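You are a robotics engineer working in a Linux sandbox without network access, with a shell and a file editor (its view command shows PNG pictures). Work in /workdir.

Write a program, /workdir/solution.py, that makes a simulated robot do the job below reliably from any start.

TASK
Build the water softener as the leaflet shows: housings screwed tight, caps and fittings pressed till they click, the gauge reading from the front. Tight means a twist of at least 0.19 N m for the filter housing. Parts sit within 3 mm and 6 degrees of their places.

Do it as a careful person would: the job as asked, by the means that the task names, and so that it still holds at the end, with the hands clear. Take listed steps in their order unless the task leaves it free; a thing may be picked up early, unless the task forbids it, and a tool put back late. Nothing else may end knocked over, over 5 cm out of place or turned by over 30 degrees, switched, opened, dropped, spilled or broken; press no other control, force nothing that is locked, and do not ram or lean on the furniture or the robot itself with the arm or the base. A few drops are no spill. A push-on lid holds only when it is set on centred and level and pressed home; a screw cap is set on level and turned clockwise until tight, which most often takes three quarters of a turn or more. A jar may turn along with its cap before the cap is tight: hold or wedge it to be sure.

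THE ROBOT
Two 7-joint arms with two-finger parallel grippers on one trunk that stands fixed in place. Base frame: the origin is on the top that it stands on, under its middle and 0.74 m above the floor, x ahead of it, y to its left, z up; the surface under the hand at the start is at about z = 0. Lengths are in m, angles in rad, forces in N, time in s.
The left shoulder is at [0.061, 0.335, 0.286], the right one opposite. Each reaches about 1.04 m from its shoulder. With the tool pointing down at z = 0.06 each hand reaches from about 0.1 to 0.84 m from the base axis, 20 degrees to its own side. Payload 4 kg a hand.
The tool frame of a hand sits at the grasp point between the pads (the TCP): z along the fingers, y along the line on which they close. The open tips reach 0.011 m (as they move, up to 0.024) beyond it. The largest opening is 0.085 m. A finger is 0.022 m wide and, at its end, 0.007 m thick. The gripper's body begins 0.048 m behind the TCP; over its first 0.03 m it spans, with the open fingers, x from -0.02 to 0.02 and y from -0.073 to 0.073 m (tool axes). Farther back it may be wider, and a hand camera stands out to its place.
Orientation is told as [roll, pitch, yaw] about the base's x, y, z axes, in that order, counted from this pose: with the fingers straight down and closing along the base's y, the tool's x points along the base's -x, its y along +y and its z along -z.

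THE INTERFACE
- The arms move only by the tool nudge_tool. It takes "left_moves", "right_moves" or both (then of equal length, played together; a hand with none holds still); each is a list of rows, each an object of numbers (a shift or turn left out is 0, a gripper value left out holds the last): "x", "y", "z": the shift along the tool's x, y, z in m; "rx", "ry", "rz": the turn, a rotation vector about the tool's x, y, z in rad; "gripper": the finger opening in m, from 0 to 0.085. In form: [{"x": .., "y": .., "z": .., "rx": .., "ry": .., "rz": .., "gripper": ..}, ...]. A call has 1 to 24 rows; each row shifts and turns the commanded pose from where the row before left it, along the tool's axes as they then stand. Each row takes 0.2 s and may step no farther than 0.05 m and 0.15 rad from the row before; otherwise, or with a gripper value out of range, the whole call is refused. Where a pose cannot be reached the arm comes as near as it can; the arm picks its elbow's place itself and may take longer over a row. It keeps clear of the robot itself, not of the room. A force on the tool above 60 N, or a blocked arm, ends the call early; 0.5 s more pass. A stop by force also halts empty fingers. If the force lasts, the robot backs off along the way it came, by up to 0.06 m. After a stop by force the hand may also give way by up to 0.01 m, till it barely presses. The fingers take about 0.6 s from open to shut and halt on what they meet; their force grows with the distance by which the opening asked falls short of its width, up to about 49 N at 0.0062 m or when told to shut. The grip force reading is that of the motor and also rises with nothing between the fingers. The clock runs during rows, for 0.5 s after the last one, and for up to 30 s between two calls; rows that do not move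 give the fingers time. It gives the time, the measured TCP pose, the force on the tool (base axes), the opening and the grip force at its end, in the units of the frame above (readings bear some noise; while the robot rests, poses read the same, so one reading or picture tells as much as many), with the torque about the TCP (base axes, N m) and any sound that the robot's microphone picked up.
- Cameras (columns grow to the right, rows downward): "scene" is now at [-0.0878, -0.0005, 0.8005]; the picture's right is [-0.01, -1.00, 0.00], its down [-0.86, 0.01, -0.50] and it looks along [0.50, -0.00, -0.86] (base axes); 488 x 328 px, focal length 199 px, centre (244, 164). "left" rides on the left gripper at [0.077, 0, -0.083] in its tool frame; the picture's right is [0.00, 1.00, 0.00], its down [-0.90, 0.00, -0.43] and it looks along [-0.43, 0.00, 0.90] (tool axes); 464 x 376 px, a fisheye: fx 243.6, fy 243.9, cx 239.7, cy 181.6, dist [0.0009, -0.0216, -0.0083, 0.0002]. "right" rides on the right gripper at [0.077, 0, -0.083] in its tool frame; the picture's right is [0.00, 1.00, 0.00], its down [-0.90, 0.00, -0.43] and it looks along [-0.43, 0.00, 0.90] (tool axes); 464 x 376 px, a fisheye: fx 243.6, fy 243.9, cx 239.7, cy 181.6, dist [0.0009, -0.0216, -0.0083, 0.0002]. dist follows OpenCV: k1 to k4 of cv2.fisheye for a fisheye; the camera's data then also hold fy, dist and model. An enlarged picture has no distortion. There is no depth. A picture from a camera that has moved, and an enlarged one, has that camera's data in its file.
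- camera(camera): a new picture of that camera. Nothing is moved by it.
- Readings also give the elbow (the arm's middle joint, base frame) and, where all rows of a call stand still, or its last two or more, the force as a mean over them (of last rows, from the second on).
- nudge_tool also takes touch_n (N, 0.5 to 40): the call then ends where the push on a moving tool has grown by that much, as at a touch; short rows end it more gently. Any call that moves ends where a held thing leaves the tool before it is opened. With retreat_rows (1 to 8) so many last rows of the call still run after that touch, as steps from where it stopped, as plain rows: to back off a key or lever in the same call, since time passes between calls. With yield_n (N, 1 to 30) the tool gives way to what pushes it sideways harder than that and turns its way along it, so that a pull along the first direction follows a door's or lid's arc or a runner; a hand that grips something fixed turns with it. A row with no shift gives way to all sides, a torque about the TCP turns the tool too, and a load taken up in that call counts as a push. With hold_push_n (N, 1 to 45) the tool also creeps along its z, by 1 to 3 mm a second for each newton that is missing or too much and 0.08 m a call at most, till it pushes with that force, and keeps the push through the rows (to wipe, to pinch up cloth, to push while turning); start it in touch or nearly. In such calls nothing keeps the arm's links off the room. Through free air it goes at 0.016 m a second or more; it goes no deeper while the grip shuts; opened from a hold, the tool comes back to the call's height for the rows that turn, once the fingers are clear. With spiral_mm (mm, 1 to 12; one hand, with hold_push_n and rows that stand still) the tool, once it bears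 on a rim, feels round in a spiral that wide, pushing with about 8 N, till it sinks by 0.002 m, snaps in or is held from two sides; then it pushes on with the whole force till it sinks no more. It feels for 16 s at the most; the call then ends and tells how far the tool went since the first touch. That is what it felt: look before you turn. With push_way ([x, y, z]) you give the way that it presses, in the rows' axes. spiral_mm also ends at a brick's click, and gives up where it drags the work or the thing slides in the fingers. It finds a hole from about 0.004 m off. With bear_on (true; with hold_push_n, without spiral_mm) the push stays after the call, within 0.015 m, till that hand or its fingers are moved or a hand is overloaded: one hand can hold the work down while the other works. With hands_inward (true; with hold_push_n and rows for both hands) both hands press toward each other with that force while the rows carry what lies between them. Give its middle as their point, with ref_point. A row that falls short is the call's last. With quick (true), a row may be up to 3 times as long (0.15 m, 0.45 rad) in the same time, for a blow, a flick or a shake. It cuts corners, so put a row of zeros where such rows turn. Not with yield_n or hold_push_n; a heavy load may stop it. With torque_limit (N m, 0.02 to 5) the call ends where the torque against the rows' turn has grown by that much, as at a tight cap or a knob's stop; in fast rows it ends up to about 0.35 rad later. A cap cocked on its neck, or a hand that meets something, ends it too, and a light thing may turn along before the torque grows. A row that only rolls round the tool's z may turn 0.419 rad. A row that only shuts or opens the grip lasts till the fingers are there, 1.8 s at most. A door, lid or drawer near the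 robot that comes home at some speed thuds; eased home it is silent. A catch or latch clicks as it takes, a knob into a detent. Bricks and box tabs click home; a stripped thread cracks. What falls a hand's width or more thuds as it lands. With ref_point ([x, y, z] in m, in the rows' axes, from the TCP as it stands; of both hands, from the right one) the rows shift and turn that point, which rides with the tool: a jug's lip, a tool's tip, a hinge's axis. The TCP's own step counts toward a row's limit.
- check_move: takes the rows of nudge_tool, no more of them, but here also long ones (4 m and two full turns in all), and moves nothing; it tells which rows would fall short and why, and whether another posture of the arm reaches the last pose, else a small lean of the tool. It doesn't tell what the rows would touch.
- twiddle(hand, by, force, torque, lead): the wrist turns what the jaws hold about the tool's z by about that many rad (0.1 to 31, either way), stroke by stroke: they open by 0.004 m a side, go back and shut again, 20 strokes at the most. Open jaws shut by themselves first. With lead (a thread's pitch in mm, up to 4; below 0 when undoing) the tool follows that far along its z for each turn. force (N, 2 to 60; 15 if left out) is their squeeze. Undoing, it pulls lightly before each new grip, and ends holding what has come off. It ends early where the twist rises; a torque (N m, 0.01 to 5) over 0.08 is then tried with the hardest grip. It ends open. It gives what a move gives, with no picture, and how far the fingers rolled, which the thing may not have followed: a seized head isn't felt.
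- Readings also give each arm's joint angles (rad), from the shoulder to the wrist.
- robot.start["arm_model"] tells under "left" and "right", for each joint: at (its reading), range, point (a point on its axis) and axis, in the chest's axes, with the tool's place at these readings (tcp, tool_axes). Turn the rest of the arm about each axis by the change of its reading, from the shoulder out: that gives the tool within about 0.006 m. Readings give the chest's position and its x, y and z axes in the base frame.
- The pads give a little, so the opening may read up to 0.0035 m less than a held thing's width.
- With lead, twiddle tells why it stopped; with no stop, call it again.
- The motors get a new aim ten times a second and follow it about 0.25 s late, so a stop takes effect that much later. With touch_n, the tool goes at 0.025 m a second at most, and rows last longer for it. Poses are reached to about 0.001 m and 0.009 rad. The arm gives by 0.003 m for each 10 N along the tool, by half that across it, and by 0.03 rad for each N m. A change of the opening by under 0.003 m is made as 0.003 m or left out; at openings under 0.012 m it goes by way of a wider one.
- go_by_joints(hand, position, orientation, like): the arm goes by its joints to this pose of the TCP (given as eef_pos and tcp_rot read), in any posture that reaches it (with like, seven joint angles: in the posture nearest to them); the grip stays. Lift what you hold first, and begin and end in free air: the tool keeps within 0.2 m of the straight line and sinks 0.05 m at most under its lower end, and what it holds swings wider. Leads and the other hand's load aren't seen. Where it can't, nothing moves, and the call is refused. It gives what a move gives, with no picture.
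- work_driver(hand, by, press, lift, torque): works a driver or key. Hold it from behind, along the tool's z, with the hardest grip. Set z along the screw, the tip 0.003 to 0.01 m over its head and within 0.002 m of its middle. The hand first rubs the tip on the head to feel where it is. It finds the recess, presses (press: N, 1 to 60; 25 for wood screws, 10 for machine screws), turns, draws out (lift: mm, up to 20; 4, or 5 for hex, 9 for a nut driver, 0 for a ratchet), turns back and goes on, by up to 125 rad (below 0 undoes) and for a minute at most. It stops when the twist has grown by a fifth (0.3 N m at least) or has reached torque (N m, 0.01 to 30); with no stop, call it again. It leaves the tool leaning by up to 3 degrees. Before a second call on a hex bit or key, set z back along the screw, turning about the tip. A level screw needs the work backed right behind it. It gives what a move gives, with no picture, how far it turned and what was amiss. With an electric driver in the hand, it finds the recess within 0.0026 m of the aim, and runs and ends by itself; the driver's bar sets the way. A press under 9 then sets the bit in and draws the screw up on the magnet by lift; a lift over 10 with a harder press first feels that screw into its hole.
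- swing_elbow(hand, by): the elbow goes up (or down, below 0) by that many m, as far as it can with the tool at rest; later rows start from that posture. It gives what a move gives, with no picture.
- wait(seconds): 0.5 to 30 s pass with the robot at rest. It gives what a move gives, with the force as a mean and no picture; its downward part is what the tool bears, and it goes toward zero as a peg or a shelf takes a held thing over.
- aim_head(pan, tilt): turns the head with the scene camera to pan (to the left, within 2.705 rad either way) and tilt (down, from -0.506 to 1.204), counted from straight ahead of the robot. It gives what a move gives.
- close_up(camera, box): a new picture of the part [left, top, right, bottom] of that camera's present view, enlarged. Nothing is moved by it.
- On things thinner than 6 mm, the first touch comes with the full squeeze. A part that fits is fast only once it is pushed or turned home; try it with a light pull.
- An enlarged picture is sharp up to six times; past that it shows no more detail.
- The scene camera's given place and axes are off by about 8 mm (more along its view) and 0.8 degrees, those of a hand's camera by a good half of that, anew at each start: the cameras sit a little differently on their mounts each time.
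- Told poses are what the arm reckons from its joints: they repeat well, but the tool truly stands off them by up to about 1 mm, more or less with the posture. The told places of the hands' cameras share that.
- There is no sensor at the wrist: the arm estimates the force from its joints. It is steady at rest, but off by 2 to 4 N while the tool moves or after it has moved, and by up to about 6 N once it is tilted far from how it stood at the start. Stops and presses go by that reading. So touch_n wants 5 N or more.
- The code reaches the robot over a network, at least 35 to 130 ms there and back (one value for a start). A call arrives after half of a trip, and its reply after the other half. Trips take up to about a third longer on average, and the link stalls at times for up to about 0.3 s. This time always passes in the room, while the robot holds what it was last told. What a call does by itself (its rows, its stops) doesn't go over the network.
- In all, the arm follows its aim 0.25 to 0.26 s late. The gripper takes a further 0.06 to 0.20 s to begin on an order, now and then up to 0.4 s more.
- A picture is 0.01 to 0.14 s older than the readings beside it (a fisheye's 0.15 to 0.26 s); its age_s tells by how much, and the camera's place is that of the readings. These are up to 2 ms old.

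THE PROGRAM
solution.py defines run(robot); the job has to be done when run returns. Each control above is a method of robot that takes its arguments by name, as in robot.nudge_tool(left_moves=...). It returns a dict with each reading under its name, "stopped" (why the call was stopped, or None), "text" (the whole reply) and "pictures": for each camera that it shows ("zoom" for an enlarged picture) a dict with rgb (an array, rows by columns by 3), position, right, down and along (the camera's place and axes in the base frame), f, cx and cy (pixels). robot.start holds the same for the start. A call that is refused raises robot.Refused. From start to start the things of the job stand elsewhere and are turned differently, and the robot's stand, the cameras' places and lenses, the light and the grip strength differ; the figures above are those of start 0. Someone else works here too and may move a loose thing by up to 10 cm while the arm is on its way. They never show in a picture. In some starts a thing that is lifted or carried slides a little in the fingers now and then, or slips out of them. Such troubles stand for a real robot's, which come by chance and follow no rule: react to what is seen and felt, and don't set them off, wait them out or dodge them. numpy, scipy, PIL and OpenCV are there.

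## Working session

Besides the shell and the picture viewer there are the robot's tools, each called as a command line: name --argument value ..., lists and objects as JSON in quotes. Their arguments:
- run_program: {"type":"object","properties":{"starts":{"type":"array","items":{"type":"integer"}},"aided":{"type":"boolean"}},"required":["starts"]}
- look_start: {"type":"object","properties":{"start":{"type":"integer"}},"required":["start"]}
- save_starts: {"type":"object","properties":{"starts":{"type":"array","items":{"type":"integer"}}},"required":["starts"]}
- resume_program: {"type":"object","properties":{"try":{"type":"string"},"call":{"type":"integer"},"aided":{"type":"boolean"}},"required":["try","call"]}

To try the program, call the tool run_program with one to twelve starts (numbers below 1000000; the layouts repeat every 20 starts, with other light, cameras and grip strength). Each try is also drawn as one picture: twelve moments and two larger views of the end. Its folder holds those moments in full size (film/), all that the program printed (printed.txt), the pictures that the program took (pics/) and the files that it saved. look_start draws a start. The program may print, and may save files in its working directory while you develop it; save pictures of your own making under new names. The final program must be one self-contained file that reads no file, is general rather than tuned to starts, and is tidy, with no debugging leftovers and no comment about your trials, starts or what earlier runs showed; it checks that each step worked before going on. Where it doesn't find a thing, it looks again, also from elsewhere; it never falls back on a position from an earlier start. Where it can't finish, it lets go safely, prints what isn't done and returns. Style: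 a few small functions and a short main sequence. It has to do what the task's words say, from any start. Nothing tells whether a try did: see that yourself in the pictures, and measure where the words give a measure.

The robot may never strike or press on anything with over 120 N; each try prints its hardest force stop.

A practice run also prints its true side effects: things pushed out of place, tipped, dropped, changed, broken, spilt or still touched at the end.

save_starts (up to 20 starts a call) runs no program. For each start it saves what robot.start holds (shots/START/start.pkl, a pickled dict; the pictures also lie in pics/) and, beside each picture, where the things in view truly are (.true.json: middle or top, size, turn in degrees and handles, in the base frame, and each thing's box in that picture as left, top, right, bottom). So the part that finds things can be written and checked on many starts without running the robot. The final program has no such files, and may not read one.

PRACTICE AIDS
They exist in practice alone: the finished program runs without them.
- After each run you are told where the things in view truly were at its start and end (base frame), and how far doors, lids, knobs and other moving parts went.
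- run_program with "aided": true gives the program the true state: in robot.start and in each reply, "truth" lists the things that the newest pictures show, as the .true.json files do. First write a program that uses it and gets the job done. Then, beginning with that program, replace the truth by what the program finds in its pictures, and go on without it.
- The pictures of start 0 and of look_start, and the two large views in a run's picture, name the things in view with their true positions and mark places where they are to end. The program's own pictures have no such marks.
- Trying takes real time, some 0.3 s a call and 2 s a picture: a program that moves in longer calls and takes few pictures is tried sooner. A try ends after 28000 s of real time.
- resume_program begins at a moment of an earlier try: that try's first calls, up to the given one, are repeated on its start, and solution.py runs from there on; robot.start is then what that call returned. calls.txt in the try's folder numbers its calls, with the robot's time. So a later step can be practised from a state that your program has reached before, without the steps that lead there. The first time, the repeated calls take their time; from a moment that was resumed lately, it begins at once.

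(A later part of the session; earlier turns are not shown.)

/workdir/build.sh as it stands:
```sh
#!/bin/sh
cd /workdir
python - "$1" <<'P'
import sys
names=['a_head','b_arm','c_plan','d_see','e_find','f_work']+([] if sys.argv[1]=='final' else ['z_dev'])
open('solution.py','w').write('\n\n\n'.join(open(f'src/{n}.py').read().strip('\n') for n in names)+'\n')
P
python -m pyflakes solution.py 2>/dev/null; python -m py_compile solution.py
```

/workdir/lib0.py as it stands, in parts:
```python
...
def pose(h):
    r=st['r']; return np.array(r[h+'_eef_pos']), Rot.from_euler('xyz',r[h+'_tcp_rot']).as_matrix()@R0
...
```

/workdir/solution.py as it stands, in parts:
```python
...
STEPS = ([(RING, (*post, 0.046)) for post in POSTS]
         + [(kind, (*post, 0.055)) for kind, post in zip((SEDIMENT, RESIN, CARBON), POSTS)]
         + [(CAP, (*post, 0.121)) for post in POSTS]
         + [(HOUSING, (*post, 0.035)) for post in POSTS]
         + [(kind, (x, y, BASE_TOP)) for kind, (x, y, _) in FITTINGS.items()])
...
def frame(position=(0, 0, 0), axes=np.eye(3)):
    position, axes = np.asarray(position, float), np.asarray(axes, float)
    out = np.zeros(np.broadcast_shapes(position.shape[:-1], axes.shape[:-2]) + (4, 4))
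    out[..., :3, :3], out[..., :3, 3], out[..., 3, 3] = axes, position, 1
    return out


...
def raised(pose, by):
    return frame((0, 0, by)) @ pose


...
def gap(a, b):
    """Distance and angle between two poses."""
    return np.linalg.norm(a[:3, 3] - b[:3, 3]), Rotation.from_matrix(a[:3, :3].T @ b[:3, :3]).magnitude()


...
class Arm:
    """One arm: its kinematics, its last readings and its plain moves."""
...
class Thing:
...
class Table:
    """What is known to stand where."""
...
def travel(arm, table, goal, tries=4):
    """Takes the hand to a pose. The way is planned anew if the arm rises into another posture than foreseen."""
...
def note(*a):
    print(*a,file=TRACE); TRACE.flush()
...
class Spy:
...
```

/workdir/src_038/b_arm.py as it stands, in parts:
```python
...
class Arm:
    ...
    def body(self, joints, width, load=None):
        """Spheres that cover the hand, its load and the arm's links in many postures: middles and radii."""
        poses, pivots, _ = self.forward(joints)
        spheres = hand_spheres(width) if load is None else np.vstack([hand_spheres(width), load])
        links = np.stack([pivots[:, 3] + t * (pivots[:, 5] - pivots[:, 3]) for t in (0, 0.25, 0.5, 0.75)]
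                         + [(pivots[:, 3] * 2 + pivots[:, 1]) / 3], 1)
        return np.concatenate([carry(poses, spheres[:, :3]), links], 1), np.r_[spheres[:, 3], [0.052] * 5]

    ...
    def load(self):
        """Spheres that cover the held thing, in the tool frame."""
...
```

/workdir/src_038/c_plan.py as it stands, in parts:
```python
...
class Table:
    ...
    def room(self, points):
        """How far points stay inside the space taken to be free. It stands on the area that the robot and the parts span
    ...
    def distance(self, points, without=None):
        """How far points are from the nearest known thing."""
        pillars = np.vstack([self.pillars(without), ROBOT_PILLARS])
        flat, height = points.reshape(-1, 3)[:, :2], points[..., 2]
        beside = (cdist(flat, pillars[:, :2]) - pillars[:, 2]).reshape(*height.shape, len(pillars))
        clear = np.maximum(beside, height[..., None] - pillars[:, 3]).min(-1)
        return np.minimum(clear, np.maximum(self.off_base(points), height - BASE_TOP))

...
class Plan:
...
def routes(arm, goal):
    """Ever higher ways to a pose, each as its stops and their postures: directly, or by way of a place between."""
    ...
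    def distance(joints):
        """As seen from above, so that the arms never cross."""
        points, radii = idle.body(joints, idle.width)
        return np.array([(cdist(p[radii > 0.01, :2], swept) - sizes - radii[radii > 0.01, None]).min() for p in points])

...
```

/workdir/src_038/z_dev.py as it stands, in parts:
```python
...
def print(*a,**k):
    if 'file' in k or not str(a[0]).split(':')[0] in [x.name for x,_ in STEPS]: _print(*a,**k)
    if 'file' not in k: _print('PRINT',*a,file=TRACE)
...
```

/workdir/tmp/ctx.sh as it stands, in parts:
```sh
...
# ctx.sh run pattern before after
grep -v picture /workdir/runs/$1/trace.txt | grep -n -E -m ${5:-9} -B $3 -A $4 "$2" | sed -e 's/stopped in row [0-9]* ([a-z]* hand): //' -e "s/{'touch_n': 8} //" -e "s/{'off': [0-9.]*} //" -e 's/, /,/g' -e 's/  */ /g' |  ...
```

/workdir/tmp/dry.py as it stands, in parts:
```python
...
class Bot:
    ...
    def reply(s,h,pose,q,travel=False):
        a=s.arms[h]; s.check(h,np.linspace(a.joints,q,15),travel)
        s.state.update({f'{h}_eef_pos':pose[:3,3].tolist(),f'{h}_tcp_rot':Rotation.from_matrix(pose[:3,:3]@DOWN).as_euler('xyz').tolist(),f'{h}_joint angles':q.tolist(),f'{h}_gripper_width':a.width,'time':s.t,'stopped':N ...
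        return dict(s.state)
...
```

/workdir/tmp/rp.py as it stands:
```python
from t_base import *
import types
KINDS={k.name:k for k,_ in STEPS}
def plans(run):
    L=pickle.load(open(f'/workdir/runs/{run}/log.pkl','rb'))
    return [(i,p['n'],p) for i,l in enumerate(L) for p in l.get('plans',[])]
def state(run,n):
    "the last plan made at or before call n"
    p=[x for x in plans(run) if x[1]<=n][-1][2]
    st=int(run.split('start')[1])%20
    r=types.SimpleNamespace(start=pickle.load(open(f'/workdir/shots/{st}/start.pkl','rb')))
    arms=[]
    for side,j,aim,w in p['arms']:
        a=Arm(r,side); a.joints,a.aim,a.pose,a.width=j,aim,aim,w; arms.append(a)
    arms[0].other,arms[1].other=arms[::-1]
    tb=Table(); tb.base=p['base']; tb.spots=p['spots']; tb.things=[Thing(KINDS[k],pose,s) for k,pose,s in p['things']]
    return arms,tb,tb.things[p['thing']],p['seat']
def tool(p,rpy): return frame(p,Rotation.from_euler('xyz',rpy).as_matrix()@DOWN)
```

run_program --starts '[159,149,157]' --aided true

```text
start 159: the program ran to its end; ended at 1352 s after 684 calls; force stops 0; side effects: none; picture: runs/039_start159/film.png
truly, at the start (base frame, m): softener base middle [0.209, 0.064, 0.043], turned -95.0 degrees; sealing ring middle [0.214, 0.317, 0.009], turned -90.0 degrees; sediment cartridge middle [0.344, 0.318, 0.041], turned -90.0 degrees; sealing ring middle [0.213, 0.392, 0.009], turned -90.0 degrees; resin cartridge middle [0.343, 0.393, 0.041], turned -90.0 degrees; sealing ring middle [0.213, 0.467, 0.009], turned -90.0 degrees; carbon cartridge middle [0.343, 0.468, 0.041], turned -90.0 degrees; cartridge cap middle [0.276, 0.318, 0.011], turned -90.0 degrees; filter housing middle [0.315, -0.22, 0.06], turned -90.0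 degrees; cartridge cap middle [0.275, 0.393, 0.011], turned -90.0 degrees; filter housing middle [0.325, -0.312, 0.06], turned -90.0 degrees; cartridge cap middle [0.275, 0.468, 0.011], turned -90.0 degrees; filter housing middle [0.41, -0.245, 0.06], turned -90.0 degrees; inlet nipple middle [0.091, -0.08, 0.009], turned 102.0 degrees; outlet nipple middle [0.203, -0.243, 0.013], turned 124.0 degrees; pressure gauge middle [0.225, -0.32, 0.015], turned -90.0 degrees
truly, at the end (base frame, m): softener base middle [0.209, 0.064, 0.043], turned -95.0 degrees; sediment cartridge middle [0.244, 0.151, 0.092], turned 176.0 degrees; resin cartridge middle [0.237, 0.061, 0.092], turned -169.0 degrees; sealing ring middle [0.229, -0.028, 0.051], turned -95.0 degrees; carbon cartridge middle [0.229, -0.029, 0.092], turned 101.0 degrees; cartridge cap middle [0.244, 0.151, 0.128], turned -80.0 degrees; filter housing middle [0.244, 0.151, 0.09], turned -63.0 degrees; cartridge cap middle [0.237, 0.061, 0.128], turned -79.0 degrees; filter housing middle [0.23, -0.028, 0.09], turned -63.0 degrees; cartridge cap middle [0.229, -0.029, 0.128], turned -78.0 degrees; filter housing middle [0.237, 0.061, 0.09], turned 13.0 degrees; inlet nipple middle [0.176, 0.182, 0.056], turned 87.0 degrees; outlet nipple middle [0.157, -0.048, 0.056], turned 56.0 degrees; pressure gauge middle [0.17, 0.107, 0.045], turned -94.0 degrees; blending knob middle [0.163, 0.027, 0.044], turned 101.0 degrees; tea towel middle [0.134, -0.8, 0.012], its own corners [[-0.009, -0.661, 0.001], [0.009, -0.904, 0.001], [0.262, -0.928, 0.001], [0.259, -0.695, 0.001]], 48% lying open
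The water softener is built.

start 149: the program ran to its end; ended at 1288 s after 647 calls; force stops 0; side effects: none; picture: runs/039_start149/film.png
truly, at the start (base frame, m): softener base middle [0.27, 0.13, 0.043], turned -12.0 degrees; sealing ring middle [0.215, 0.315, 0.009], turned -90.0 degrees; sediment cartridge middle [0.345, 0.315, 0.041], turned -90.0 degrees; sealing ring middle [0.215, 0.39, 0.009], turned -90.0 degrees; resin cartridge middle [0.345, 0.39, 0.041], turned -90.0 degrees; sealing ring middle [0.215, 0.465, 0.009], turned -90.0 degrees; carbon cartridge middle [0.345, 0.465, 0.041], turned -90.0 degrees; cartridge cap middle [0.277, 0.315, 0.011], turned -90.0 degrees; filter housing middle [0.352, -0.25, 0.06], turned -95.0 degrees; cartridge cap middle [0.277, 0.39, 0.011], turned -90.0 degrees; filter housing middle [0.354, -0.342, 0.06], turned -95.0 degrees; cartridge cap middle [0.277, 0.465, 0.011], turned -90.0 degrees; filter housing middle [0.445, -0.282, 0.06], turned -95.0 degrees; inlet nipple middle [0.184, -0.092, 0.009], turned 54.0 degrees; outlet nipple middle [0.131, -0.169, 0.009], turned -143.0 degrees; pressure gauge middle [0.254, -0.342, 0.015], turned -95.0 degrees
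truly, at the end (base frame, m): softener base middle [0.269, 0.13, 0.043], turned -12.0 degrees; sediment cartridge middle [0.187, 0.177, 0.092], turned 168.0 degrees; sealing ring middle [0.275, 0.158, 0.051], turned -103.0 degrees; resin cartridge middle [0.275, 0.157, 0.092], turned -177.0 degrees; sealing ring middle [0.364, 0.139, 0.051], turned -77.0 degrees; carbon cartridge middle [0.363, 0.139, 0.092], turned -118.0 degrees; cartridge cap middle [0.187, 0.177, 0.128], turned -86.0 degrees; filter housing middle [0.187, 0.176, 0.09], turned -60.0 degrees; cartridge cap middle [0.275, 0.157, 0.128], turned -67.0 degrees; filter housing middle [0.363, 0.139, 0.09], turned -31.0 degrees; cartridge cap middle [0.363, 0.139, 0.128], turned -88.0 degrees; filter housing middle [0.275, 0.158, 0.09], turned -36.0 degrees; inlet nipple middle [0.148, 0.112, 0.056], turned 87.0 degrees; outlet nipple middle [0.373, 0.065, 0.056], turned 138.0 degrees; pressure gauge middle [0.221, 0.097, 0.045], turned -13.0 degrees; blending knob middle [0.299, 0.08, 0.044], turned -137.0 degrees
The water softener is built.

start 157: the program ran to its end; ended at 1226 s after 627 calls; force stops 0; side effects: none; picture: runs/039_start157/film.png
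truly, at the start (base frame, m): softener base middle [0.366, 0.145, 0.043], turned -38.0 degrees; sealing ring middle [0.315, 0.365, 0.009], turned -90.0 degrees; sediment cartridge middle [0.445, 0.365, 0.041], turned -90.0 degrees; sealing ring middle [0.315, 0.44, 0.009], turned -90.0 degrees; resin cartridge middle [0.445, 0.44, 0.041], turned -90.0 degrees; sealing ring middle [0.315, 0.515, 0.009], turned -90.0 degrees; carbon cartridge middle [0.445, 0.515, 0.041], turned -90.0 degrees; cartridge cap middle [0.377, 0.365, 0.011], turned -90.0 degrees; filter housing middle [0.433, -0.212, 0.06], turned -94.0 degrees; cartridge cap middle [0.377, 0.44, 0.011], turned -90.0 degrees; filter housing middle [0.436, -0.304, 0.06], turned -94.0 degrees; cartridge cap middle [0.377, 0.515, 0.011], turned -90.0 degrees; filter housing middle [0.526, -0.244, 0.06], turned -94.0 degrees; inlet nipple middle [0.206, -0.048, 0.009], turned -2.0 degrees; outlet nipple middle [0.215, -0.16, 0.009], turned -116.0 degrees; pressure gauge middle [0.336, -0.305, 0.015], turned -94.0 degrees
truly, at the end (base frame, m): softener base middle [0.366, 0.145, 0.043], turned -38.0 degrees; sediment cartridge middle [0.314, 0.223, 0.092], turned -128.0 degrees; resin cartridge middle [0.383, 0.167, 0.092], turned -102.0 degrees; sealing ring middle [0.454, 0.112, 0.051], turned 142.0 degrees; carbon cartridge middle [0.454, 0.112, 0.092], turned -128.0 degrees; cartridge cap middle [0.314, 0.223, 0.128], turned -143.0 degrees; filter housing middle [0.313, 0.223, 0.09], turned -72.0 degrees; cartridge cap middle [0.383, 0.167, 0.128], turned -148.0 degrees; filter housing middle [0.454, 0.112, 0.09], turned 4.0 degrees; cartridge cap middle [0.454, 0.112, 0.128], turned -158.0 degrees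; filter housing middle [0.384, 0.167, 0.09], turned -86.0 degrees; inlet nipple middle [0.249, 0.183, 0.056], turned 169.0 degrees; outlet nipple middle [0.43, 0.04, 0.056], turned 25.0 degrees; pressure gauge middle [0.308, 0.136, 0.045], turned -37.0 degrees; blending knob middle [0.371, 0.087, 0.044], turned -103.0 degrees; parts tray middle [0.425, 0.44, 0.006], turned -90.0 degrees
The water softener is built.
```

```bash
cd /workdir && awk '$1>=690 {printf "%s:%s:%s ", $1,int($2),substr($4,1,4)}' runs/038_start159/calls.txt; echo; ls runs/038_start159/pics | tail -60 | grep json | tr '\n' ' '; python - <<'E'
import json,glob,numpy as np
np.set_printoptions(precision=3,suppress=True)
for f in sorted(glob.glob('/workdir/runs/038_start159/pics/*.json'))[-22:]:
    d=json.load(open(f)); print(f.split('/')[-1],np.array(d['position']),np.array(d['along']),np.array(d['right']),round(d['f']))
print(d.keys())
E
```

```text
690:1326:nudg 691:1331:go_b 692:1334:go_b 693:1335:nudg 694:1336:wait 695:1336:came 696:1338:wait 697:1338:clos 698:1339:nudg 699:1342:nudg 700:1360:nudg 701:1362:nudg 702:1363:nudg 703:1365:nudg 704:1367:nudg 705:1369:nudg 706:1370:nudg 707:1371:nudg 708:1373:nudg 709:1376:go_b 710:1379:go_b 711:1383:go_b 712:1386:go_b 713:1390:go_b 714:1391:nudg 715:1392:wait 716:1392:clos 717:1396:nudg 718:1397:wait 719:1398:clos 720:1403:nudg 721:1404:nudg 722:1405:nudg 723:1409:nudg 724:1410:nudg 725:1411:nudg 726:1412:nudg 727:1413:nudg 728:1414:go_b 729:1415:nudg 730:1416:nudg 731:1417:nudg 732:1418:nudg 733:1419:nudg 734:1420:go_b 735:1421:nudg 736:1422:nudg 737:1423:nudg 738:1424:nudg 739:1425:nudg 740:1426:go_b 741:1427:nudg 742:1428:nudg 743:1429:nudg 744:1430:nudg 745:1431:nudg 746:1431:go_b 747:1432:nudg 748:1433:nudg 749:1434:nudg 750:1435:nudg 751:1436:nudg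 752:1437:go_b 753:1438:nudg 754:1439:nudg 755:1440:nudg 756:1440:nudg 757:1441:nudg 758:1442:go_b 759:1443:nudg 760:1444:nudg 761:1445:nudg 762:1446:nudg 763:1447:nudg 764:1448:go_b 765:1449:nudg 766:1450:nudg 767:1451:nudg 768:1452:nudg 769:1453:nudg 770:1453:go_b 771:1454:nudg 772:1455:nudg 773:1456:nudg 774:1457:nudg 775:1458:nudg 776:1459:go_b 777:1463:go_b 778:1467:nudg 779:1468:nudg 780:1469:nudg 781:1471:nudg 782:1472:go_b 783:1473:nudg 784:1479:go_b 785:1485:go_b 786:1486:nudg 787:1487:nudg 788:1488:wait 789:1488:clos 790:1493:nudg 791:1494:wait 792:1494:clos 793:1499:nudg 794:1500:nudg 795:1501:nudg 796:1502:nudg 797:1507:go_b 798:1508:go_b 799:1509:nudg 800:1510:wait 801:1510:came 802:1511:wait 803:1511:clos 804:1512:nudg 805:1516:nudg 806:1518:nudg 807:1520:nudg 808:1522:nudg 809:1524:nudg 810:1526:nudg 811:1527:nudg 812:1528:nudg 813:1529:nudg 814:1530:wait 815:1530:clos 816:1532:nudg 
571_right.json 573_zoom.json 604_zoom.json 607_zoom.json 616_zoom.json 627_zoom.json 630_zoom.json 639_zoom.json 650_zoom.json 653_zoom.json 662_right.json 664_zoom.json 680_zoom.json 683_zoom.json 693_zoom.json 704_zoom.json 707_zoom.json 716_left.json 718_zoom.json 733_zoom.json 736_zoom.json 745_right.json 747_zoom.json 767_zoom.json 770_zoom.json 841_zoom.json 844_zoom.json 853_left.json 855_zoom.json 867_zoom.json 650_zoom.json [ 0.345 -0.207  0.196] [ 0.37  -0.219 -0.903] [ 0.503  0.864 -0.003] 976
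653_zoom.json [ 0.345 -0.208  0.151] [ 0.378 -0.212 -0.901] [0.498 0.867 0.005] 736
662_right.json [0.104 0.206 0.196] [ 0.401 -0.143 -0.905] [ 0.332  0.943 -0.002] 244
664_zoom.json [0.104 0.206 0.196] [ 0.401 -0.143 -0.905] [ 0.332  0.943 -0.002] 817
680_zoom.json [ 0.136 -0.143  0.11 ] [ 0.52 -0.77 -0.37] [ 0.829  0.559 -0.   ] 717
683_zoom.json [ 0.139 -0.143  0.064] [ 0.518 -0.772 -0.368] [ 0.83   0.558 -0.   ] 664
693_zoom.json [0.33  0.443 0.176] [ 0.182  0.317 -0.931] [ 0.867 -0.498  0.001] 809
704_zoom.json [0.397 0.521 0.198] [-0.301 -0.304 -0.904] [ 0.709 -0.705  0.001] 1016
707_zoom.json [0.399 0.522 0.152] [-0.31  -0.303 -0.901] [ 0.704 -0.71  -0.003] 779
716_left.json [ 0.087 -0.081  0.196] [ 0.392  0.182 -0.902] [-0.423  0.906 -0.001] 244
718_zoom.json [ 0.087 -0.081  0.196] [ 0.392  0.182 -0.902] [-0.423  0.906 -0.001] 865
733_zoom.json [ 0.343 -0.405  0.175] [-0.543  0.149 -0.826] [-0.263 -0.965 -0.001] 1138
736_zoom.json [ 0.343 -0.404  0.132] [-0.539  0.144 -0.83 ] [-0.255 -0.967 -0.003] 912
745_right.json [0.078 0.057 0.174] [ 0.531 -0.183 -0.828] [0.336 0.942 0.007] 244
747_zoom.json [0.078 0.057 0.174] [ 0.531 -0.183 -0.827] [0.336 0.942 0.007] 1074
767_zoom.json [ 0.149 -0.322  0.187] [ 0.428  0.003 -0.904] [0.002 1.    0.004] 1116
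770_zoom.json [ 0.15  -0.32   0.143] [ 0.429 -0.005 -0.903] [ 0.002  1.    -0.005] 866
841_zoom.json [ 0.285 -0.336  0.199] [-0.279  0.076 -0.957] [-0.259 -0.966 -0.001] 1145
844_zoom.json [ 0.283 -0.337  0.155] [-0.279  0.075 -0.957] [-0.258 -0.966 -0.001] 878
853_left.json [0.227 0.132 0.199] [-0.267 -0.126 -0.955] [ 0.421 -0.907  0.002] 244
855_zoom.json [0.227 0.132 0.199] [-0.267 -0.126 -0.955] [ 0.421 -0.907  0.002] 1017
867_zoom.json [0.225 0.132 0.216] [-0.264 -0.126 -0.956] [ 0.435 -0.901 -0.001] 1070
dict_keys(['position', 'right', 'down', 'along', 'f', 'cx', 'cy', 'age_s'])
```

```bash
cd /workdir && grep -v picture runs/039_start159/trace.txt | sed -n '/plan pressure gauge/,$p' | sed -e 's/stopped in row [0-9]* ([a-z]* hand): //' -e "s/{'touch_n': 8} //" -e "s/{'off': [0-9.]*} //" -e 's/, /,/g' -e 's/  */ /g' -e 's/ F \[.*//' | cut -c1-150 | head -70
```

```text
== plan pressure gauge left final cost 18.0 width 0.032 lean 0.0 0.0 [0.1698 0.1063 0.034 ] cpu 161
639 1272.7 R slide<travel<make_room<go [0.1604,0.0284,0.1974] [-0.002,-0.147,-0.338]
640 1275.3 R swing<travel<make_room<go [0.3408,-0.1433,0.231] [0.002,-0.119,-1.049]
641 1277.9 R swing<travel<make_room<go [0.3575,-0.3659,0.2589] [0.0,-0.082,-1.749]
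642 1282.2 R swing<travel<make_room<go [0.0754,-0.5492,0.2997] [0.002,0.0,3.138]
643 1285.3 L swing<travel<go<approach [0.3409,0.025,0.1024] [-0.004,-0.01,1.047]
644 1289.0 L swing<travel<go<approach [0.2239,-0.3203,0.1027] [0.004,0.0,-0.002]
645 1290.1 L grip<approach<pick<bring [0.224,-0.3203,0.103] [0.004,0.0,-0.002]
 examine pressure gauge 1 0.94 [ 0.2257 -0.3201 0.015 ] tilt 0 | err 0.7 -0.1 0.0 true tilt 0 yaw err 0.0
648 1295.3 L slide<approach<pick<bring [0.2268,-0.3199,0.0574] [-0.005,0.0,-0.001]
 examine pressure gauge 2 0.93 [ 0.2259 -0.3202 0.015 ] tilt 0 | err 0.9 -0.2 0.0 true tilt 0 yaw err 0.0
651 1301.4 L slide<approach<pick<bring [0.2254,-0.3202,0.0327] [-0.005,0.0,-0.001]
652 1302.6 L grip<pick<bring [0.2252,-0.3204,0.0334] [0.003,0.0,-0.002]
653 1303.6 L slide<rise<pick<bring [0.2254,-0.3203,0.0633] [0.003,0.0,-0.002]
654 1305.0 L slide<travel<insert<place [0.2255,-0.3204,0.163] [0.003,0.0,-0.002]
655 1310.0 L swing<travel<insert<place [0.1692,0.106,0.1635] [0.004,0.002,-0.074]
656 1310.9 L slide<travel<insert<place [0.1685,0.1067,0.1023] [0.002,0.0,-0.084]
 refine 1 marks 3 off 0.0 mm 0.3 [0.2095 0.0631] -94.7 | true [0.209,0.064] -95.0
 refine 1 marks 3 off 0.1 mm 0.2 [0.2095 0.063 ] -94.7 | true [0.209,0.064] -95.0
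 hold pressure gauge sunk 0 [0.1692 0.1066 0.0843] tilt 0 | err 1.2 -0.4 0.3 true tilt 0 yaw err 0.4
661 1314.3 L slide<insert<place<bring [0.1697,0.1062,0.1021] [0.003,0.002,-0.082]
662 1318.4 L slide<lower<insert<place [0.17,0.1064,0.0646] [0.003,0.002,-0.082]
663 1320.4 L push<press<place<bring {'hold_push_n': 12} [0.17,0.1064,0.0645] [0.003,0.0,-0.082]
664 1322.4 L push<press<place<bring {'hold_push_n': 22} [0.1703,0.1064,0.0639] [0.0,0.0,-0.084]
665 1324.4 L push<press<place<bring {'hold_push_n': 30} [0.1709,0.1069,0.0575] [-0.002,0.0,-0.084]
666 1326.3 L push<press<place<bring {'hold_push_n': 36} [0.1709,0.1069,0.0575] [0.0,-0.001,-0.084]
667 1328.3 L push<press<place<bring {'hold_push_n': 2} [0.1702,0.1066,0.0577] [0.002,0.0,-0.082]
668 1329.3 L grip<release<place<bring [0.1704,0.1066,0.0564] [0.002,0.0,-0.082]
669 1330.2 L slide<rise<place<bring [0.1697,0.106,0.093] [0.002,0.0,-0.082]
670 1331.2 L slide<travel<go<reach_over [0.1701,0.1066,0.1332] [0.0,0.0,-0.082]
671 1332.1 L swing<travel<go<reach_over [0.1699,0.1067,0.1338] [0.002,0.002,-0.082]
672 1332.8 L slide<travel<go<reach_over [0.17,0.1073,0.0995] [0.004,0.002,-0.084]
673 1334.0 L grip<reach_over<touch_top<press_home [0.17,0.1062,0.0997] [0.002,0.0,-0.084]
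674 1336.8 L slide<lower<touch_top<press_home [0.1703,0.1067,0.0814] [0.002,0.0,-0.082]
 proud 1.7
675 1338.7 L push<press<press_home {'hold_push_n': 12} [0.1705,0.1064,0.0812] [0.002,0.0,-0.082]
676 1340.7 L push<press<press_home {'hold_push_n': 22} [0.1704,0.1066,0.0811] [-0.004,-0.004,-0.082]
677 1342.7 L push<press<press_home {'hold_push_n': 30} [0.1707,0.1071,0.081] [-0.009,-0.003,-0.084]
678 1344.7 L push<press<press_home {'hold_push_n': 38} [0.1705,0.107,0.0801] [-0.012,-0.005,-0.082]
679 1346.6 L push<press<press_home {'hold_push_n': 2} [0.1703,0.1067,0.0803] [0.002,0.0,-0.082]
680 1347.6 L slide<rise<press_home [0.1697,0.1066,0.099] [0.002,0.0,-0.082]
681 1348.6 L slide<rise<true_up_gauge [0.1697,0.1063,0.1192] [0.002,0.0,-0.083]
 dial 0.93 [0.1703 0.1066 0.045 ] tilt 0 | err 0.3 -0.4 -0.0 true tilt 0 yaw err -0.7
PRINT The water softener is built.
684 1352.0 L slide<rise [0.17,0.1065,0.241] [0.0,0.0,-0.082]
real 2075.8601458072662 cpu 166.795624033
```

```bash
cd /workdir && cat > src/x_probe3.py <<'E'

def run(robot):
    first=pickle.load(open('/workdir/shots/19/start.pkl','rb')); now=robot.start; spy=Spy(robot); spy.start=first
    note(now['text'][:1500])
    L,R=Arm(spy,'left'),Arm(spy,'right'); L.other,R.other=R,L
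    for a in (L,R): a.keep(now); a.aim=a.pose; note(a.side,a.joints,a.pose[:3,3],a.width)
    arm=max((L,R),key=lambda a:a.squeeze); arms=[arm,arm.other]
    K={k.name:k for k,_ in STEPS}
    p=[p for l in pickle.load(open('/workdir/runs/039_start159/log.pkl','rb')) for p in l.get('plans',[])][-1]
    tb=Table(); tb.base=p['base']; tb.spots=p['spots']; tb.things=[Thing(K[k],pose,s) for k,pose,s in p['things']]
    th=tb.things[p['thing']]; th.pose=frame((*th.pose[:2,3],th.pose[2,3]),th.pose[:3,:3])
    hold=np.linalg.inv(arm.pose)@raised(th.pose,0.03); arm.held=th,hold
    goal=raised(tb.base@frame(p['seat'])@np.linalg.inv(hold),0.039)
    pickle.dump(dict(arms=[(a.side,a.joints,a.aim,a.width) for a in arms],hold=hold,goal=goal),open('state.pkl','wb'))
    keep=Arm.keep
    def told(a,reply):
        r=keep(a,reply); note('   joints',a.joints,[f'{k}: {v}' for k,v in reply.items() if 'reach' in k]); return r
    Arm.keep=told
    br=best_route
    def tell(a,t,g):
        r=br(a,t,g); note('ROUTE',r[0],None if r[1] is None else [s[:3,3] for s in r[1]],'\n',r[2]); return r
    globals()['best_route']=tell
    try: travel(arm,tb,goal); note('ARRIVED',gap(arm.pose,goal))
    except Trouble as t: note('TROUBLE',t)
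E
./build.sh && cat src/x_probe3.py >> solution.py
```

```text
(no output)
```

resume_program --try "038_start159" --call 722

```text
start 159: the program ran to its end; ended at 1413 s after 3 calls; force stops 0; side effects: ws gauge is still touched; picture: runs/040_start159/film.png
truly, at the start (base frame, m): softener base middle [0.209, 0.064, 0.043], turned -95.0 degrees; sealing ring middle [0.214, 0.317, 0.009], turned -90.0 degrees; sediment cartridge middle [0.344, 0.318, 0.041], turned -90.0 degrees; sealing ring middle [0.213, 0.392, 0.009], turned -90.0 degrees; resin cartridge middle [0.343, 0.393, 0.041], turned -90.0 degrees; sealing ring middle [0.213, 0.467, 0.009], turned -90.0 degrees; carbon cartridge middle [0.343, 0.468, 0.041], turned -90.0 degrees; cartridge cap middle [0.276, 0.318, 0.011], turned -90.0 degrees; filter housing middle [0.315, -0.22, 0.06], turned -90.0 degrees; cartridge cap middle [0.275, 0.393, 0.011], turned -90.0 degrees; filter housing middle [0.325, -0.312, 0.06], turned -90.0 degrees; cartridge cap middle [0.275, 0.468, 0.011], turned -90.0 degrees; filter housing middle [0.41, -0.245, 0.06], turned -90.0 degrees; inlet nipple middle [0.091, -0.08, 0.009], turned 102.0 degrees; outlet nipple middle [0.203, -0.243, 0.013], turned 124.0 degrees; pressure gauge middle [0.225, -0.32, 0.015], turned -90.0 degrees
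truly, at the end (base frame, m): softener base middle [0.21, 0.064, 0.043], turned -95.0 degrees; sealing ring middle [0.245, 0.15, 0.051], turned -65.0 degrees; sediment cartridge middle [0.245, 0.15, 0.092], turned -169.0 degrees; sealing ring middle [0.238, 0.062, 0.051], turned -109.0 degrees; resin cartridge middle [0.238, 0.061, 0.092], turned -169.0 degrees; sealing ring middle [0.23, -0.028, 0.051], turned -94.0 degrees; carbon cartridge middle [0.23, -0.029, 0.092], turned 100.0 degrees; cartridge cap middle [0.245, 0.15, 0.128], turned -80.0 degrees; cartridge cap middle [0.238, 0.061, 0.128], turned 55.0 degrees; filter housing middle [0.23, -0.028, 0.09], turned -32.0 degrees; cartridge cap middle [0.23, -0.029, 0.128], turned -79.0 degrees; filter housing middle [0.238, 0.061, 0.09], turned 12.0 degrees; outlet nipple middle [0.157, -0.047, 0.056], turned 56.0 degrees; blending knob middle [0.164, 0.027, 0.044], turned 85.0 degrees; parts tray middle [0.323, 0.394, 0.006], turned -90.0 degrees; leaflet middle [0.535, 0.05, 0.133], turned -90.0 degrees
```

```bash
cd /workdir && cut -c1-330 runs/040_start159/trace.txt
```

```text
time: 1405.4
left_eef_pos: [0.2257, -0.3207, 0.0635]
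left_tcp_rot: [-0.003, -0.007, -0.002]
left_ft_force: [0.6, 2.8, -0.8]
left_moment: [-0.45, -0.1, 0.07]
left_gripper_width: 0.032
left_grip_force: 46.0
left_joint angles: [1.311, 1.096, -0.033, 0.817, 0.038, 1.223, 1.805]
left_elbow: [0.161, -0.03, 0.478]
right_eef_pos: [0.0757, -0.5495, 0.2999]
right_tcp_rot: [0.0, 0.002, -3.14]
right_ft_force: [-0.6, -2.0, -0.1]
right_moment: [0.33, 0.0, 0.14]
right_gripper_width: 0.0392
right_grip_force: 0.0
right_joint angles: [-1.424, -0.197, 0.066, 2.056, 0.012, 1.283, 1.487]
right_elbow: [0.0429, -0.2499, 0.699]
left joints allow a turn about the tool's z of: [1.396, -5.236]
chest position: [0.0001, 0.0001, 0.2857]
chest axes: [[1.0, 0.0, 0.0], [0.0, 1.0, 0.0], [0.0, 0.0, 1.0]]
head pan, tilt: [0.04, 1.136]
left [ 1.311  1.096 -0.033  0.817  0.038  1.223  1.805] [ 0.2257 -0.3207  0.0635] 0.032
right [-1.424 -0.197  0.066  2.056  0.012  1.283  1.487] [ 0.0757 -0.5495  0.2999] 0.0392
ROUTE 0.015699932990030533 [array([ 0.2257, -0.3207,  0.1635]), array([0.171 , 0.1058, 0.1635])] 
 [[1.3241 1.0153 0.     0.6659 0.0059 1.4558 1.8189]
 [1.1163 0.0859 0.     2.3147 0.0065 0.735  2.1   ]]
1 1406.8 L slide<travel  [0.2254, -0.3205, 0.1624] [-0.002, -0.005, -0.002] F [-0.1, 1.8, -0.4] w 0.032 46.3  
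   joints [ 1.309  1.018 -0.049  0.665  0.047  1.456  1.803] []
2 1411.8 L swing<travel {'off': 0.08} [0.1711, 0.1059, 0.1636] [0.0, -0.004, -0.077] F [-0.8, 1.4, -0.6] w 0.032 46.8  
   joints [ 1.033  0.091 -0.082  2.309  0.016  0.74   2.093] []
3 1412.7 L slide<travel  [0.1707, 0.1059, 0.1022] [0.0, -0.005, -0.079] F [0.1, 2.6, 1.1] w 0.032 46.7  
   joints [ 1.08   0.26  -0.037  2.416  0.03   0.464  2.077] []
ARRIVED (np.float64(0.0004530150297335947), 0.00364289571514619)
```

```bash
cd /workdir/tmp && cat t_base.py | head -12; cat > t159.py <<'E'
from rp import *
arms,tb,th,seat=state('039_start159',10000)
S=pickle.load(open('/workdir/runs/040_start159/state.pkl','rb'))
by={a.side:a for a in arms}
for side,j,aim,w in S['arms']:
    a=by[side]; a.joints,a.aim,a.pose,a.width=j,aim,aim,w
arm=by['left']; arm.held=th,S['hold']; goal=S['goal']
np.set_printoptions(precision=3,suppress=True,linewidth=200)
others, sizes = arm.other.body(arm.other.joints[None], arm.other.width); margin=0.014
for stops,joints in routes(arm,goal):
    points, radii = arm.body(np.concatenate(np.linspace(joints[:-1], joints[1:], 24, axis=1)), arm.width, arm.load())
    from_other = (cdist(points.reshape(-1, 3), others[0]) - sizes).min(1).reshape(points.shape[:2]) - 0.015
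    from_things = np.minimum(tb.distance(points, arm.held and arm.held[0]), points[..., 2])
    clear = (np.array([from_things, from_other, tb.room(points)]) - radii).min(2)
    allowed = np.minimum(clear[:, [0, -1]].min(1), (0.004, 0.004, 0)) - (0.002, 0.002, 0.025)
    risk = np.maximum((margin, margin, 0.01) - clear.min(1), 0) @ (2, 2, 1) + np.maximum(-clear, 0).mean(1).sum()
    if len(stops)==2 or risk<0.02: print(len(stops),[round(s[2,3],3) for s in stops],clear.min(1),(clear.min(1)>allowed).all(),round(risk,4),joints[0])
E
OMP_NUM_THREADS=1 python t159.py
```

```text
from data import *
from mock import build
import time
M=build('a_head','b_arm','c_plan','d_see','e_find','f_work'); globals().update({k:v for k,v in M.__dict__.items() if not k.startswith('__')})
def true_base(tr):
    t=[t for t in tr if 'base' in t['name']][0]; return frame([*t['centre'][:2],0],turn('z',np.radians(t['yaw'])))
def tool(l): return frame(l['read'][l['cam']+'_eef_pos'],Rotation.from_euler('xyz',l['read'][l['cam']+'_tcp_rot']).as_matrix()@DOWN)
def g(a,b): d,t=gap(a,b); return f'{d*1000:.1f}mm/{np.degrees(t):.1f}'
if __name__=='__main__':
    from mock import truth_of
    import vis0
    pics=[(i,pickle.load(open(f'/workdir/shots/{i}/start.pkl','rb'))['pictures']['scene'],true_base(truth_of(i))) for i in range(20)]
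2 [np.float64(0.064), np.float64(0.103)] [-0.031  0.104  0.15 ] False 0.0949 [ 1.311  1.096 -0.033  0.817  0.038  1.223  1.805]
2 [np.float64(0.084), np.float64(0.103)] [-0.03   0.094  0.155] False 0.0933 [1.324 1.073 0.    0.799 0.006 1.264 1.818]
2 [np.float64(0.104), np.float64(0.104)] [-0.031  0.087  0.155] False 0.0945 [1.324 1.055 0.    0.774 0.006 1.308 1.818]
2 [np.float64(0.124), np.float64(0.124)] [-0.027  0.077  0.149] False 0.0852 [1.324 1.039 0.    0.744 0.006 1.354 1.818]
2 [np.float64(0.144), np.float64(0.144)] [-0.014  0.069  0.145] False 0.0581 [1.324 1.025 0.    0.708 0.006 1.403 1.819]
2 [np.float64(0.164), np.float64(0.164)] [0.006 0.061 0.143] True 0.0157 [1.324 1.015 0.    0.666 0.006 1.456 1.819]
2 [np.float64(0.184), np.float64(0.184)] [0.006 0.055 0.142] True 0.0157 [1.324 1.009 0.    0.616 0.006 1.512 1.819]
3 [np.float64(0.184), np.float64(0.184), np.float64(0.184)] [0.006 0.055 0.142] True 0.0167 [1.324 1.009 0.    0.616 0.006 1.512 1.819]
3 [np.float64(0.184), np.float64(0.184), np.float64(0.184)] [0.006 0.055 0.142] True 0.0157 [1.324 1.009 0.    0.616 0.006 1.512 1.819]
2 [np.float64(0.204), np.float64(0.204)] [0.006 0.05  0.141] True 0.0157 [1.324 1.007 0.    0.557 0.006 1.574 1.82 ]
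3 [np.float64(0.204), np.float64(0.204), np.float64(0.204)] [0.006 0.05  0.141] True 0.0165 [1.324 1.007 0.    0.557 0.006 1.574 1.82 ]
3 [np.float64(0.204), np.float64(0.204), np.float64(0.204)] [0.006 0.05  0.141] True 0.0157 [1.324 1.007 0.    0.557 0.006 1.574 1.82 ]
2 [np.float64(0.224), np.float64(0.224)] [0.006 0.046 0.142] True 0.0157 [1.324 1.011 0.    0.485 0.006 1.642 1.82 ]
3 [np.float64(0.224), np.float64(0.224), np.float64(0.224)] [0.006 0.046 0.141] True 0.0162 [1.324 1.011 0.    0.485 0.006 1.642 1.82 ]
3 [np.float64(0.224), np.float64(0.224), np.float64(0.224)] [0.006 0.046 0.141] True 0.0157 [1.324 1.011 0.    0.485 0.006 1.642 1.82 ]
2 [np.float64(0.244), np.float64(0.244)] [0.006 0.044 0.142] True 0.0157 [1.324 1.024 0.    0.393 0.006 1.721 1.82 ]
3 [np.float64(0.244), np.float64(0.244), np.float64(0.244)] [0.006 0.044 0.141] True 0.0157 [1.324 1.024 0.    0.393 0.006 1.721 1.82 ]
3 [np.float64(0.244), np.float64(0.244), np.float64(0.244)] [0.006 0.044 0.142] True 0.0157 [1.324 1.024 0.    0.393 0.006 1.721 1.82 ]
2 [np.float64(0.25), np.float64(0.264)] [0.006 0.043 0.141] True 0.0157 [1.324 1.031 0.    0.356 0.006 1.751 1.821]
3 [np.float64(0.25), np.float64(0.264), np.float64(0.264)] [0.006 0.043 0.141] True 0.0157 [1.324 1.031 0.    0.356 0.006 1.751 1.821]
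3 [np.float64(0.25), np.float64(0.264), np.float64(0.264)] [0.006 0.043 0.142] True 0.0157 [1.324 1.031 0.    0.356 0.006 1.751 1.821]
2 [np.float64(0.254), np.float64(0.284)] [0.006 0.043 0.141] True 0.0157 [1.324 1.036 0.    0.331 0.006 1.77  1.821]
3 [np.float64(0.254), np.float64(0.284), np.float64(0.284)] [0.006 0.043 0.141] True 0.0159 [1.324 1.036 0.    0.331 0.006 1.77  1.821]
3 [np.float64(0.254), np.float64(0.284), np.float64(0.284)] [0.006 0.043 0.141] True 0.0157 [1.324 1.036 0.    0.331 0.006 1.77  1.821]
2 [np.float64(0.256), np.float64(0.304)] [0.006 0.043 0.142] True 0.0157 [1.324 1.038 0.    0.322 0.006 1.777 1.821]
3 [np.float64(0.256), np.float64(0.304), np.float64(0.304)] [0.006 0.043 0.141] True 0.0161 [1.324 1.038 0.    0.322 0.006 1.777 1.821]
3 [np.float64(0.256), np.float64(0.304), np.float64(0.304)] [0.006 0.043 0.141] True 0.0157 [1.324 1.038 0.    0.322 0.006 1.777 1.821]
2 [np.float64(0.254), np.float64(0.324)] [0.006 0.043 0.142] True 0.0157 [1.324 1.036 0.    0.331 0.006 1.77  1.821]
3 [np.float64(0.254), np.float64(0.324), np.float64(0.324)] [0.006 0.043 0.141] True 0.0165 [1.324 1.036 0.    0.331 0.006 1.77  1.821]
3 [np.float64(0.254), np.float64(0.324), np.float64(0.324)] [0.006 0.043 0.141] True 0.0157 [1.324 1.036 0.    0.331 0.006 1.77  1.821]
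2 [np.float64(0.25), np.float64(0.344)] [0.006 0.043 0.141] True 0.0157 [1.324 1.031 0.    0.356 0.006 1.751 1.821]
3 [np.float64(0.25), np.float64(0.344), np.float64(0.344)] [0.006 0.043 0.141] True 0.0169 [1.324 1.031 0.    0.356 0.006 1.751 1.821]
3 [np.float64(0.25), np.float64(0.344), np.float64(0.344)] [0.006 0.043 0.142] True 0.0157 [1.324 1.031 0.    0.356 0.006 1.751 1.821]
2 [np.float64(0.244), np.float64(0.364)] [0.006 0.044 0.141] True 0.0157 [1.324 1.024 0.    0.393 0.006 1.721 1.82 ]
3 [np.float64(0.244), np.float64(0.364), np.float64(0.364)] [0.005 0.042 0.141] True 0.0172 [1.324 1.024 0.    0.393 0.006 1.721 1.82 ]
3 [np.float64(0.244), np.float64(0.364), np.float64(0.364)] [0.006 0.044 0.141] True 0.0157 [1.324 1.024 0.    0.393 0.006 1.721 1.82 ]
2 [np.float64(0.256), np.float64(0.384)] [0.006 0.043 0.138] True 0.0157 [1.324 1.038 0.    0.322 0.006 1.777 1.821]
3 [np.float64(0.256), np.float64(0.384), np.float64(0.384)] [0.005 0.035 0.141] True 0.0171 [1.324 1.038 0.    0.322 0.006 1.777 1.821]
3 [np.float64(0.256), np.float64(0.384), np.float64(0.384)] [0.006 0.043 0.137] True 0.0157 [1.324 1.038 0.    0.322 0.006 1.777 1.821]
2 [np.float64(0.245), np.float64(0.404)] [0.006 0.044 0.128] True 0.0157 [1.324 1.025 0.    0.386 0.006 1.726 1.821]
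3 [np.float64(0.245), np.float64(0.404), np.float64(0.404)] [0.005 0.033 0.127] True 0.0175 [1.324 1.025 0.    0.386 0.006 1.726 1.821]
3 [np.float64(0.245), np.float64(0.404), np.float64(0.404)] [0.006 0.044 0.119] True 0.0157 [1.324 1.025 0.    0.386 0.006 1.726 1.821]
2 [np.float64(0.256), np.float64(0.424)] [0.006 0.043 0.11 ] True 0.0157 [1.324 1.038 0.    0.322 0.006 1.777 1.821]
3 [np.float64(0.256), np.float64(0.424), np.float64(0.424)] [0.005 0.028 0.107] True 0.0174 [1.324 1.038 0.    0.322 0.006 1.777 1.821]
3 [np.float64(0.256), np.float64(0.424), np.float64(0.424)] [0.006 0.043 0.099] True 0.0157 [1.324 1.038 0.    0.322 0.006 1.777 1.821]
3 [np.float64(0.256), np.float64(0.424), np.float64(0.424)] [0.004 0.022 0.114] True 0.0193 [1.324 1.038 0.    0.322 0.006 1.777 1.821]
2 [np.float64(0.241), np.float64(0.444)] [0.006 0.044 0.097] True 0.0157 [1.324 1.021 0.    0.407 0.006 1.709 1.82 ]
3 [np.float64(0.241), np.float64(0.444), np.float64(0.444)] [0.005 0.028 0.087] True 0.0176 [1.324 1.021 0.    0.407 0.006 1.709 1.82 ]
3 [np.float64(0.241), np.float64(0.444), np.float64(0.444)] [0.006 0.044 0.078] True 0.0157 [1.324 1.021 0.    0.407 0.006 1.709 1.82 ]
```

```bash
cd /workdir && python - <<'E'
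s=open('src/x_probe3.py').read()
s=s.replace("hold=np.linalg.inv(arm.pose)@raised(th.pose,0.03); arm.held=th,hold","hold=pickle.load(open('/workdir/runs/040_start159/state.pkl','rb'))['hold']; arm.held=th,hold")
open('src/x_probe3.py','w').write(s)
E
./build.sh && cat src/x_probe3.py >> solution.py
```

```text
(no output)
```

resume_program --try "038_start159" --call 724

```text
start 159: the program ran to its end; ended at 1414 s after 4 calls; force stops 0; side effects: ws gauge is still touched; picture: runs/041_start159/film.png
truly, at the start (base frame, m): softener base middle [0.209, 0.064, 0.043], turned -95.0 degrees; sealing ring middle [0.214, 0.317, 0.009], turned -90.0 degrees; sediment cartridge middle [0.344, 0.318, 0.041], turned -90.0 degrees; sealing ring middle [0.213, 0.392, 0.009], turned -90.0 degrees; resin cartridge middle [0.343, 0.393, 0.041], turned -90.0 degrees; sealing ring middle [0.213, 0.467, 0.009], turned -90.0 degrees; carbon cartridge middle [0.343, 0.468, 0.041], turned -90.0 degrees; cartridge cap middle [0.276, 0.318, 0.011], turned -90.0 degrees; filter housing middle [0.315, -0.22, 0.06], turned -90.0 degrees; cartridge cap middle [0.275, 0.393, 0.011], turned -90.0 degrees; filter housing middle [0.325, -0.312, 0.06], turned -90.0 degrees; cartridge cap middle [0.275, 0.468, 0.011], turned -90.0 degrees; filter housing middle [0.41, -0.245, 0.06], turned -90.0 degrees; inlet nipple middle [0.091, -0.08, 0.009], turned 102.0 degrees; outlet nipple middle [0.203, -0.243, 0.013], turned 124.0 degrees; pressure gauge middle [0.225, -0.32, 0.015], turned -90.0 degrees
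truly, at the end (base frame, m): softener base middle [0.21, 0.064, 0.043], turned -95.0 degrees; sealing ring middle [0.23, -0.028, 0.051], turned -94.0 degrees; carbon cartridge middle [0.23, -0.029, 0.092], turned 100.0 degrees; filter housing middle [0.23, -0.028, 0.09], turned -32.0 degrees; filter housing middle [0.238, 0.061, 0.09], turned 12.0 degrees; outlet nipple middle [0.157, -0.047, 0.056], turned 56.0 degrees; pressure gauge middle [0.224, -0.32, 0.165], turned -90.0 degrees; blending knob middle [0.164, 0.027, 0.044], turned 85.0 degrees; parts tray middle [0.325, -0.29, 0.006], turned -90.0 degrees; tea towel middle [0.134, -0.8, 0.012], its own corners [[-0.009, -0.661, 0.001], [0.009, -0.904, 0.001], [0.262, -0.928, 0.001], [0.259, -0.695, 0.001]], 48% lying open
```

```bash
cd /workdir && cut -c1-430 runs/041_start159/trace.txt | grep -v -E "^(right_|chest|head)"
```

```text
time: 1410.6
left_eef_pos: [0.225, -0.3205, 0.183]
left_tcp_rot: [0.004, -0.005, 0.0]
left_ft_force: [-0.2, 4.1, 0.1]
left_moment: [-0.61, -0.1, -0.02]
left_gripper_width: 0.032
left_grip_force: 46.0
left_joint angles: [1.599, 1.15, 1.22, 0.632, -1.04, 1.716, 2.138]
left_elbow: [0.059, -0.057, 0.452]
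left hand out of reach, approached as far as the arm can: row 1 (row 1: the arm would meet the other arm; short by 0.019 m and 0.0 rad)
left joints allow a turn about the tool's z of: [0.873, 0.0]
left [ 1.599  1.15   1.22   0.632 -1.04   1.716  2.138] [ 0.225  -0.3205  0.183 ] 0.032
right [-1.424 -0.197  0.066  2.056  0.012  1.283  1.487] [ 0.0757 -0.5495  0.2999] 0.0392
ROUTE 0.016850400814891867 [array([ 0.225 , -0.3205,  0.2025]), array([0.171 , 0.1058, 0.2025])] 
 [[1.3249 1.0153 0.     0.5416 0.0057 1.5874 1.8168]
 [1.1163 0.0032 0.     2.2347 0.0056 0.8977 2.1014]]
1 1411.5 L slide<travel  [0.225, -0.3204, 0.1829] [0.004, -0.005, 0.0] F [-0.2, 4.0, 0.1] w 0.032 46.9  {'left hand out of reach, approached as far as the arm can': 'row 1 (row 1: the arm would meet the other arm; short by 0.02 m and 0.0 rad)'}
   joints [ 1.599  1.15   1.22   0.632 -1.04   1.716  2.14 ] ['left hand out of reach, approached as far as the arm can: row 1 (row 1: the arm would meet the other arm; short by 0.02 m and 0.0 rad)']
ROUTE 0.016829492322555876 [array([ 0.225 , -0.3204,  0.2025]), array([0.171 , 0.1058, 0.2025])] 
 [[1.3249 1.0149 0.     0.5425 0.0057 1.5869 1.8169]
 [1.1163 0.0032 0.     2.2347 0.0056 0.8977 2.1014]]
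2 1412.5 L slide<travel<travel  [0.225, -0.3205, 0.1829] [0.004, -0.005, 0.0] F [-0.2, 4.0, 0.1] w 0.032 46.8  {'left hand out of reach, approached as far as the arm can': 'row 1 (row 1: the arm would meet the other arm; short by 0.02 m and 0.0 rad)'}
   joints [ 1.599  1.15   1.22   0.632 -1.04   1.716  2.138] ['left hand out of reach, approached as far as the arm can: row 1 (row 1: the arm would meet the other arm; short by 0.02 m and 0.0 rad)']
ROUTE 0.016850400814891867 [array([ 0.225 , -0.3205,  0.2025]), array([0.171 , 0.1058, 0.2025])] 
 [[1.3249 1.0153 0.     0.5416 0.0057 1.5874 1.8168]
 [1.1163 0.0032 0.     2.2347 0.0056 0.8977 2.1014]]
3 1413.5 L slide<travel<travel<travel  [0.225, -0.3204, 0.1829] [0.004, -0.005, 0.0] F [-0.2, 4.1, 0.1] w 0.032 46.5  {'left hand out of reach, approached as far as the arm can': 'row 1 (row 1: the arm would meet the other arm; short by 0.02 m and 0.0 rad)'}
   joints [ 1.599  1.15   1.22   0.632 -1.04   1.716  2.14 ] ['left hand out of reach, approached as far as the arm can: row 1 (row 1: the arm would meet the other arm; short by 0.02 m and 0.0 rad)']
ROUTE 0.016829492322555876 [array([ 0.225 , -0.3204,  0.2025]), array([0.171 , 0.1058, 0.2025])] 
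 [[1.3249 1.0149 0.     0.5425 0.0057 1.5869 1.8169]
 [1.1163 0.0032 0.     2.2347 0.0056 0.8977 2.1014]]
4 1414.4 L slide<travel<travel<travel  [0.225, -0.3204, 0.1829] [0.004, -0.005, 0.0] F [-0.2, 4.0, 0.1] w 0.032 46.4  {'left hand out of reach, approached as far as the arm can': 'row 1 (row 1: the arm would meet the other arm; short by 0.02 m and 0.0 rad)'}
   joints [ 1.599  1.15   1.22   0.632 -1.042  1.716  2.138] ['left hand out of reach, approached as far as the arm can: row 1 (row 1: the arm would meet the other arm; short by 0.02 m and 0.0 rad)']
ROUTE 0.016829492322555876 [array([ 0.225 , -0.3204,  0.2025]), array([0.171 , 0.1058, 0.2025])] 
 [[1.3249 1.0149 0.     0.5425 0.0057 1.5869 1.8169]
 [1.1163 0.0032 0.     2.2347 0.0056 0.8977 2.1014]]
TROUBLE there is no free way for the hand
```

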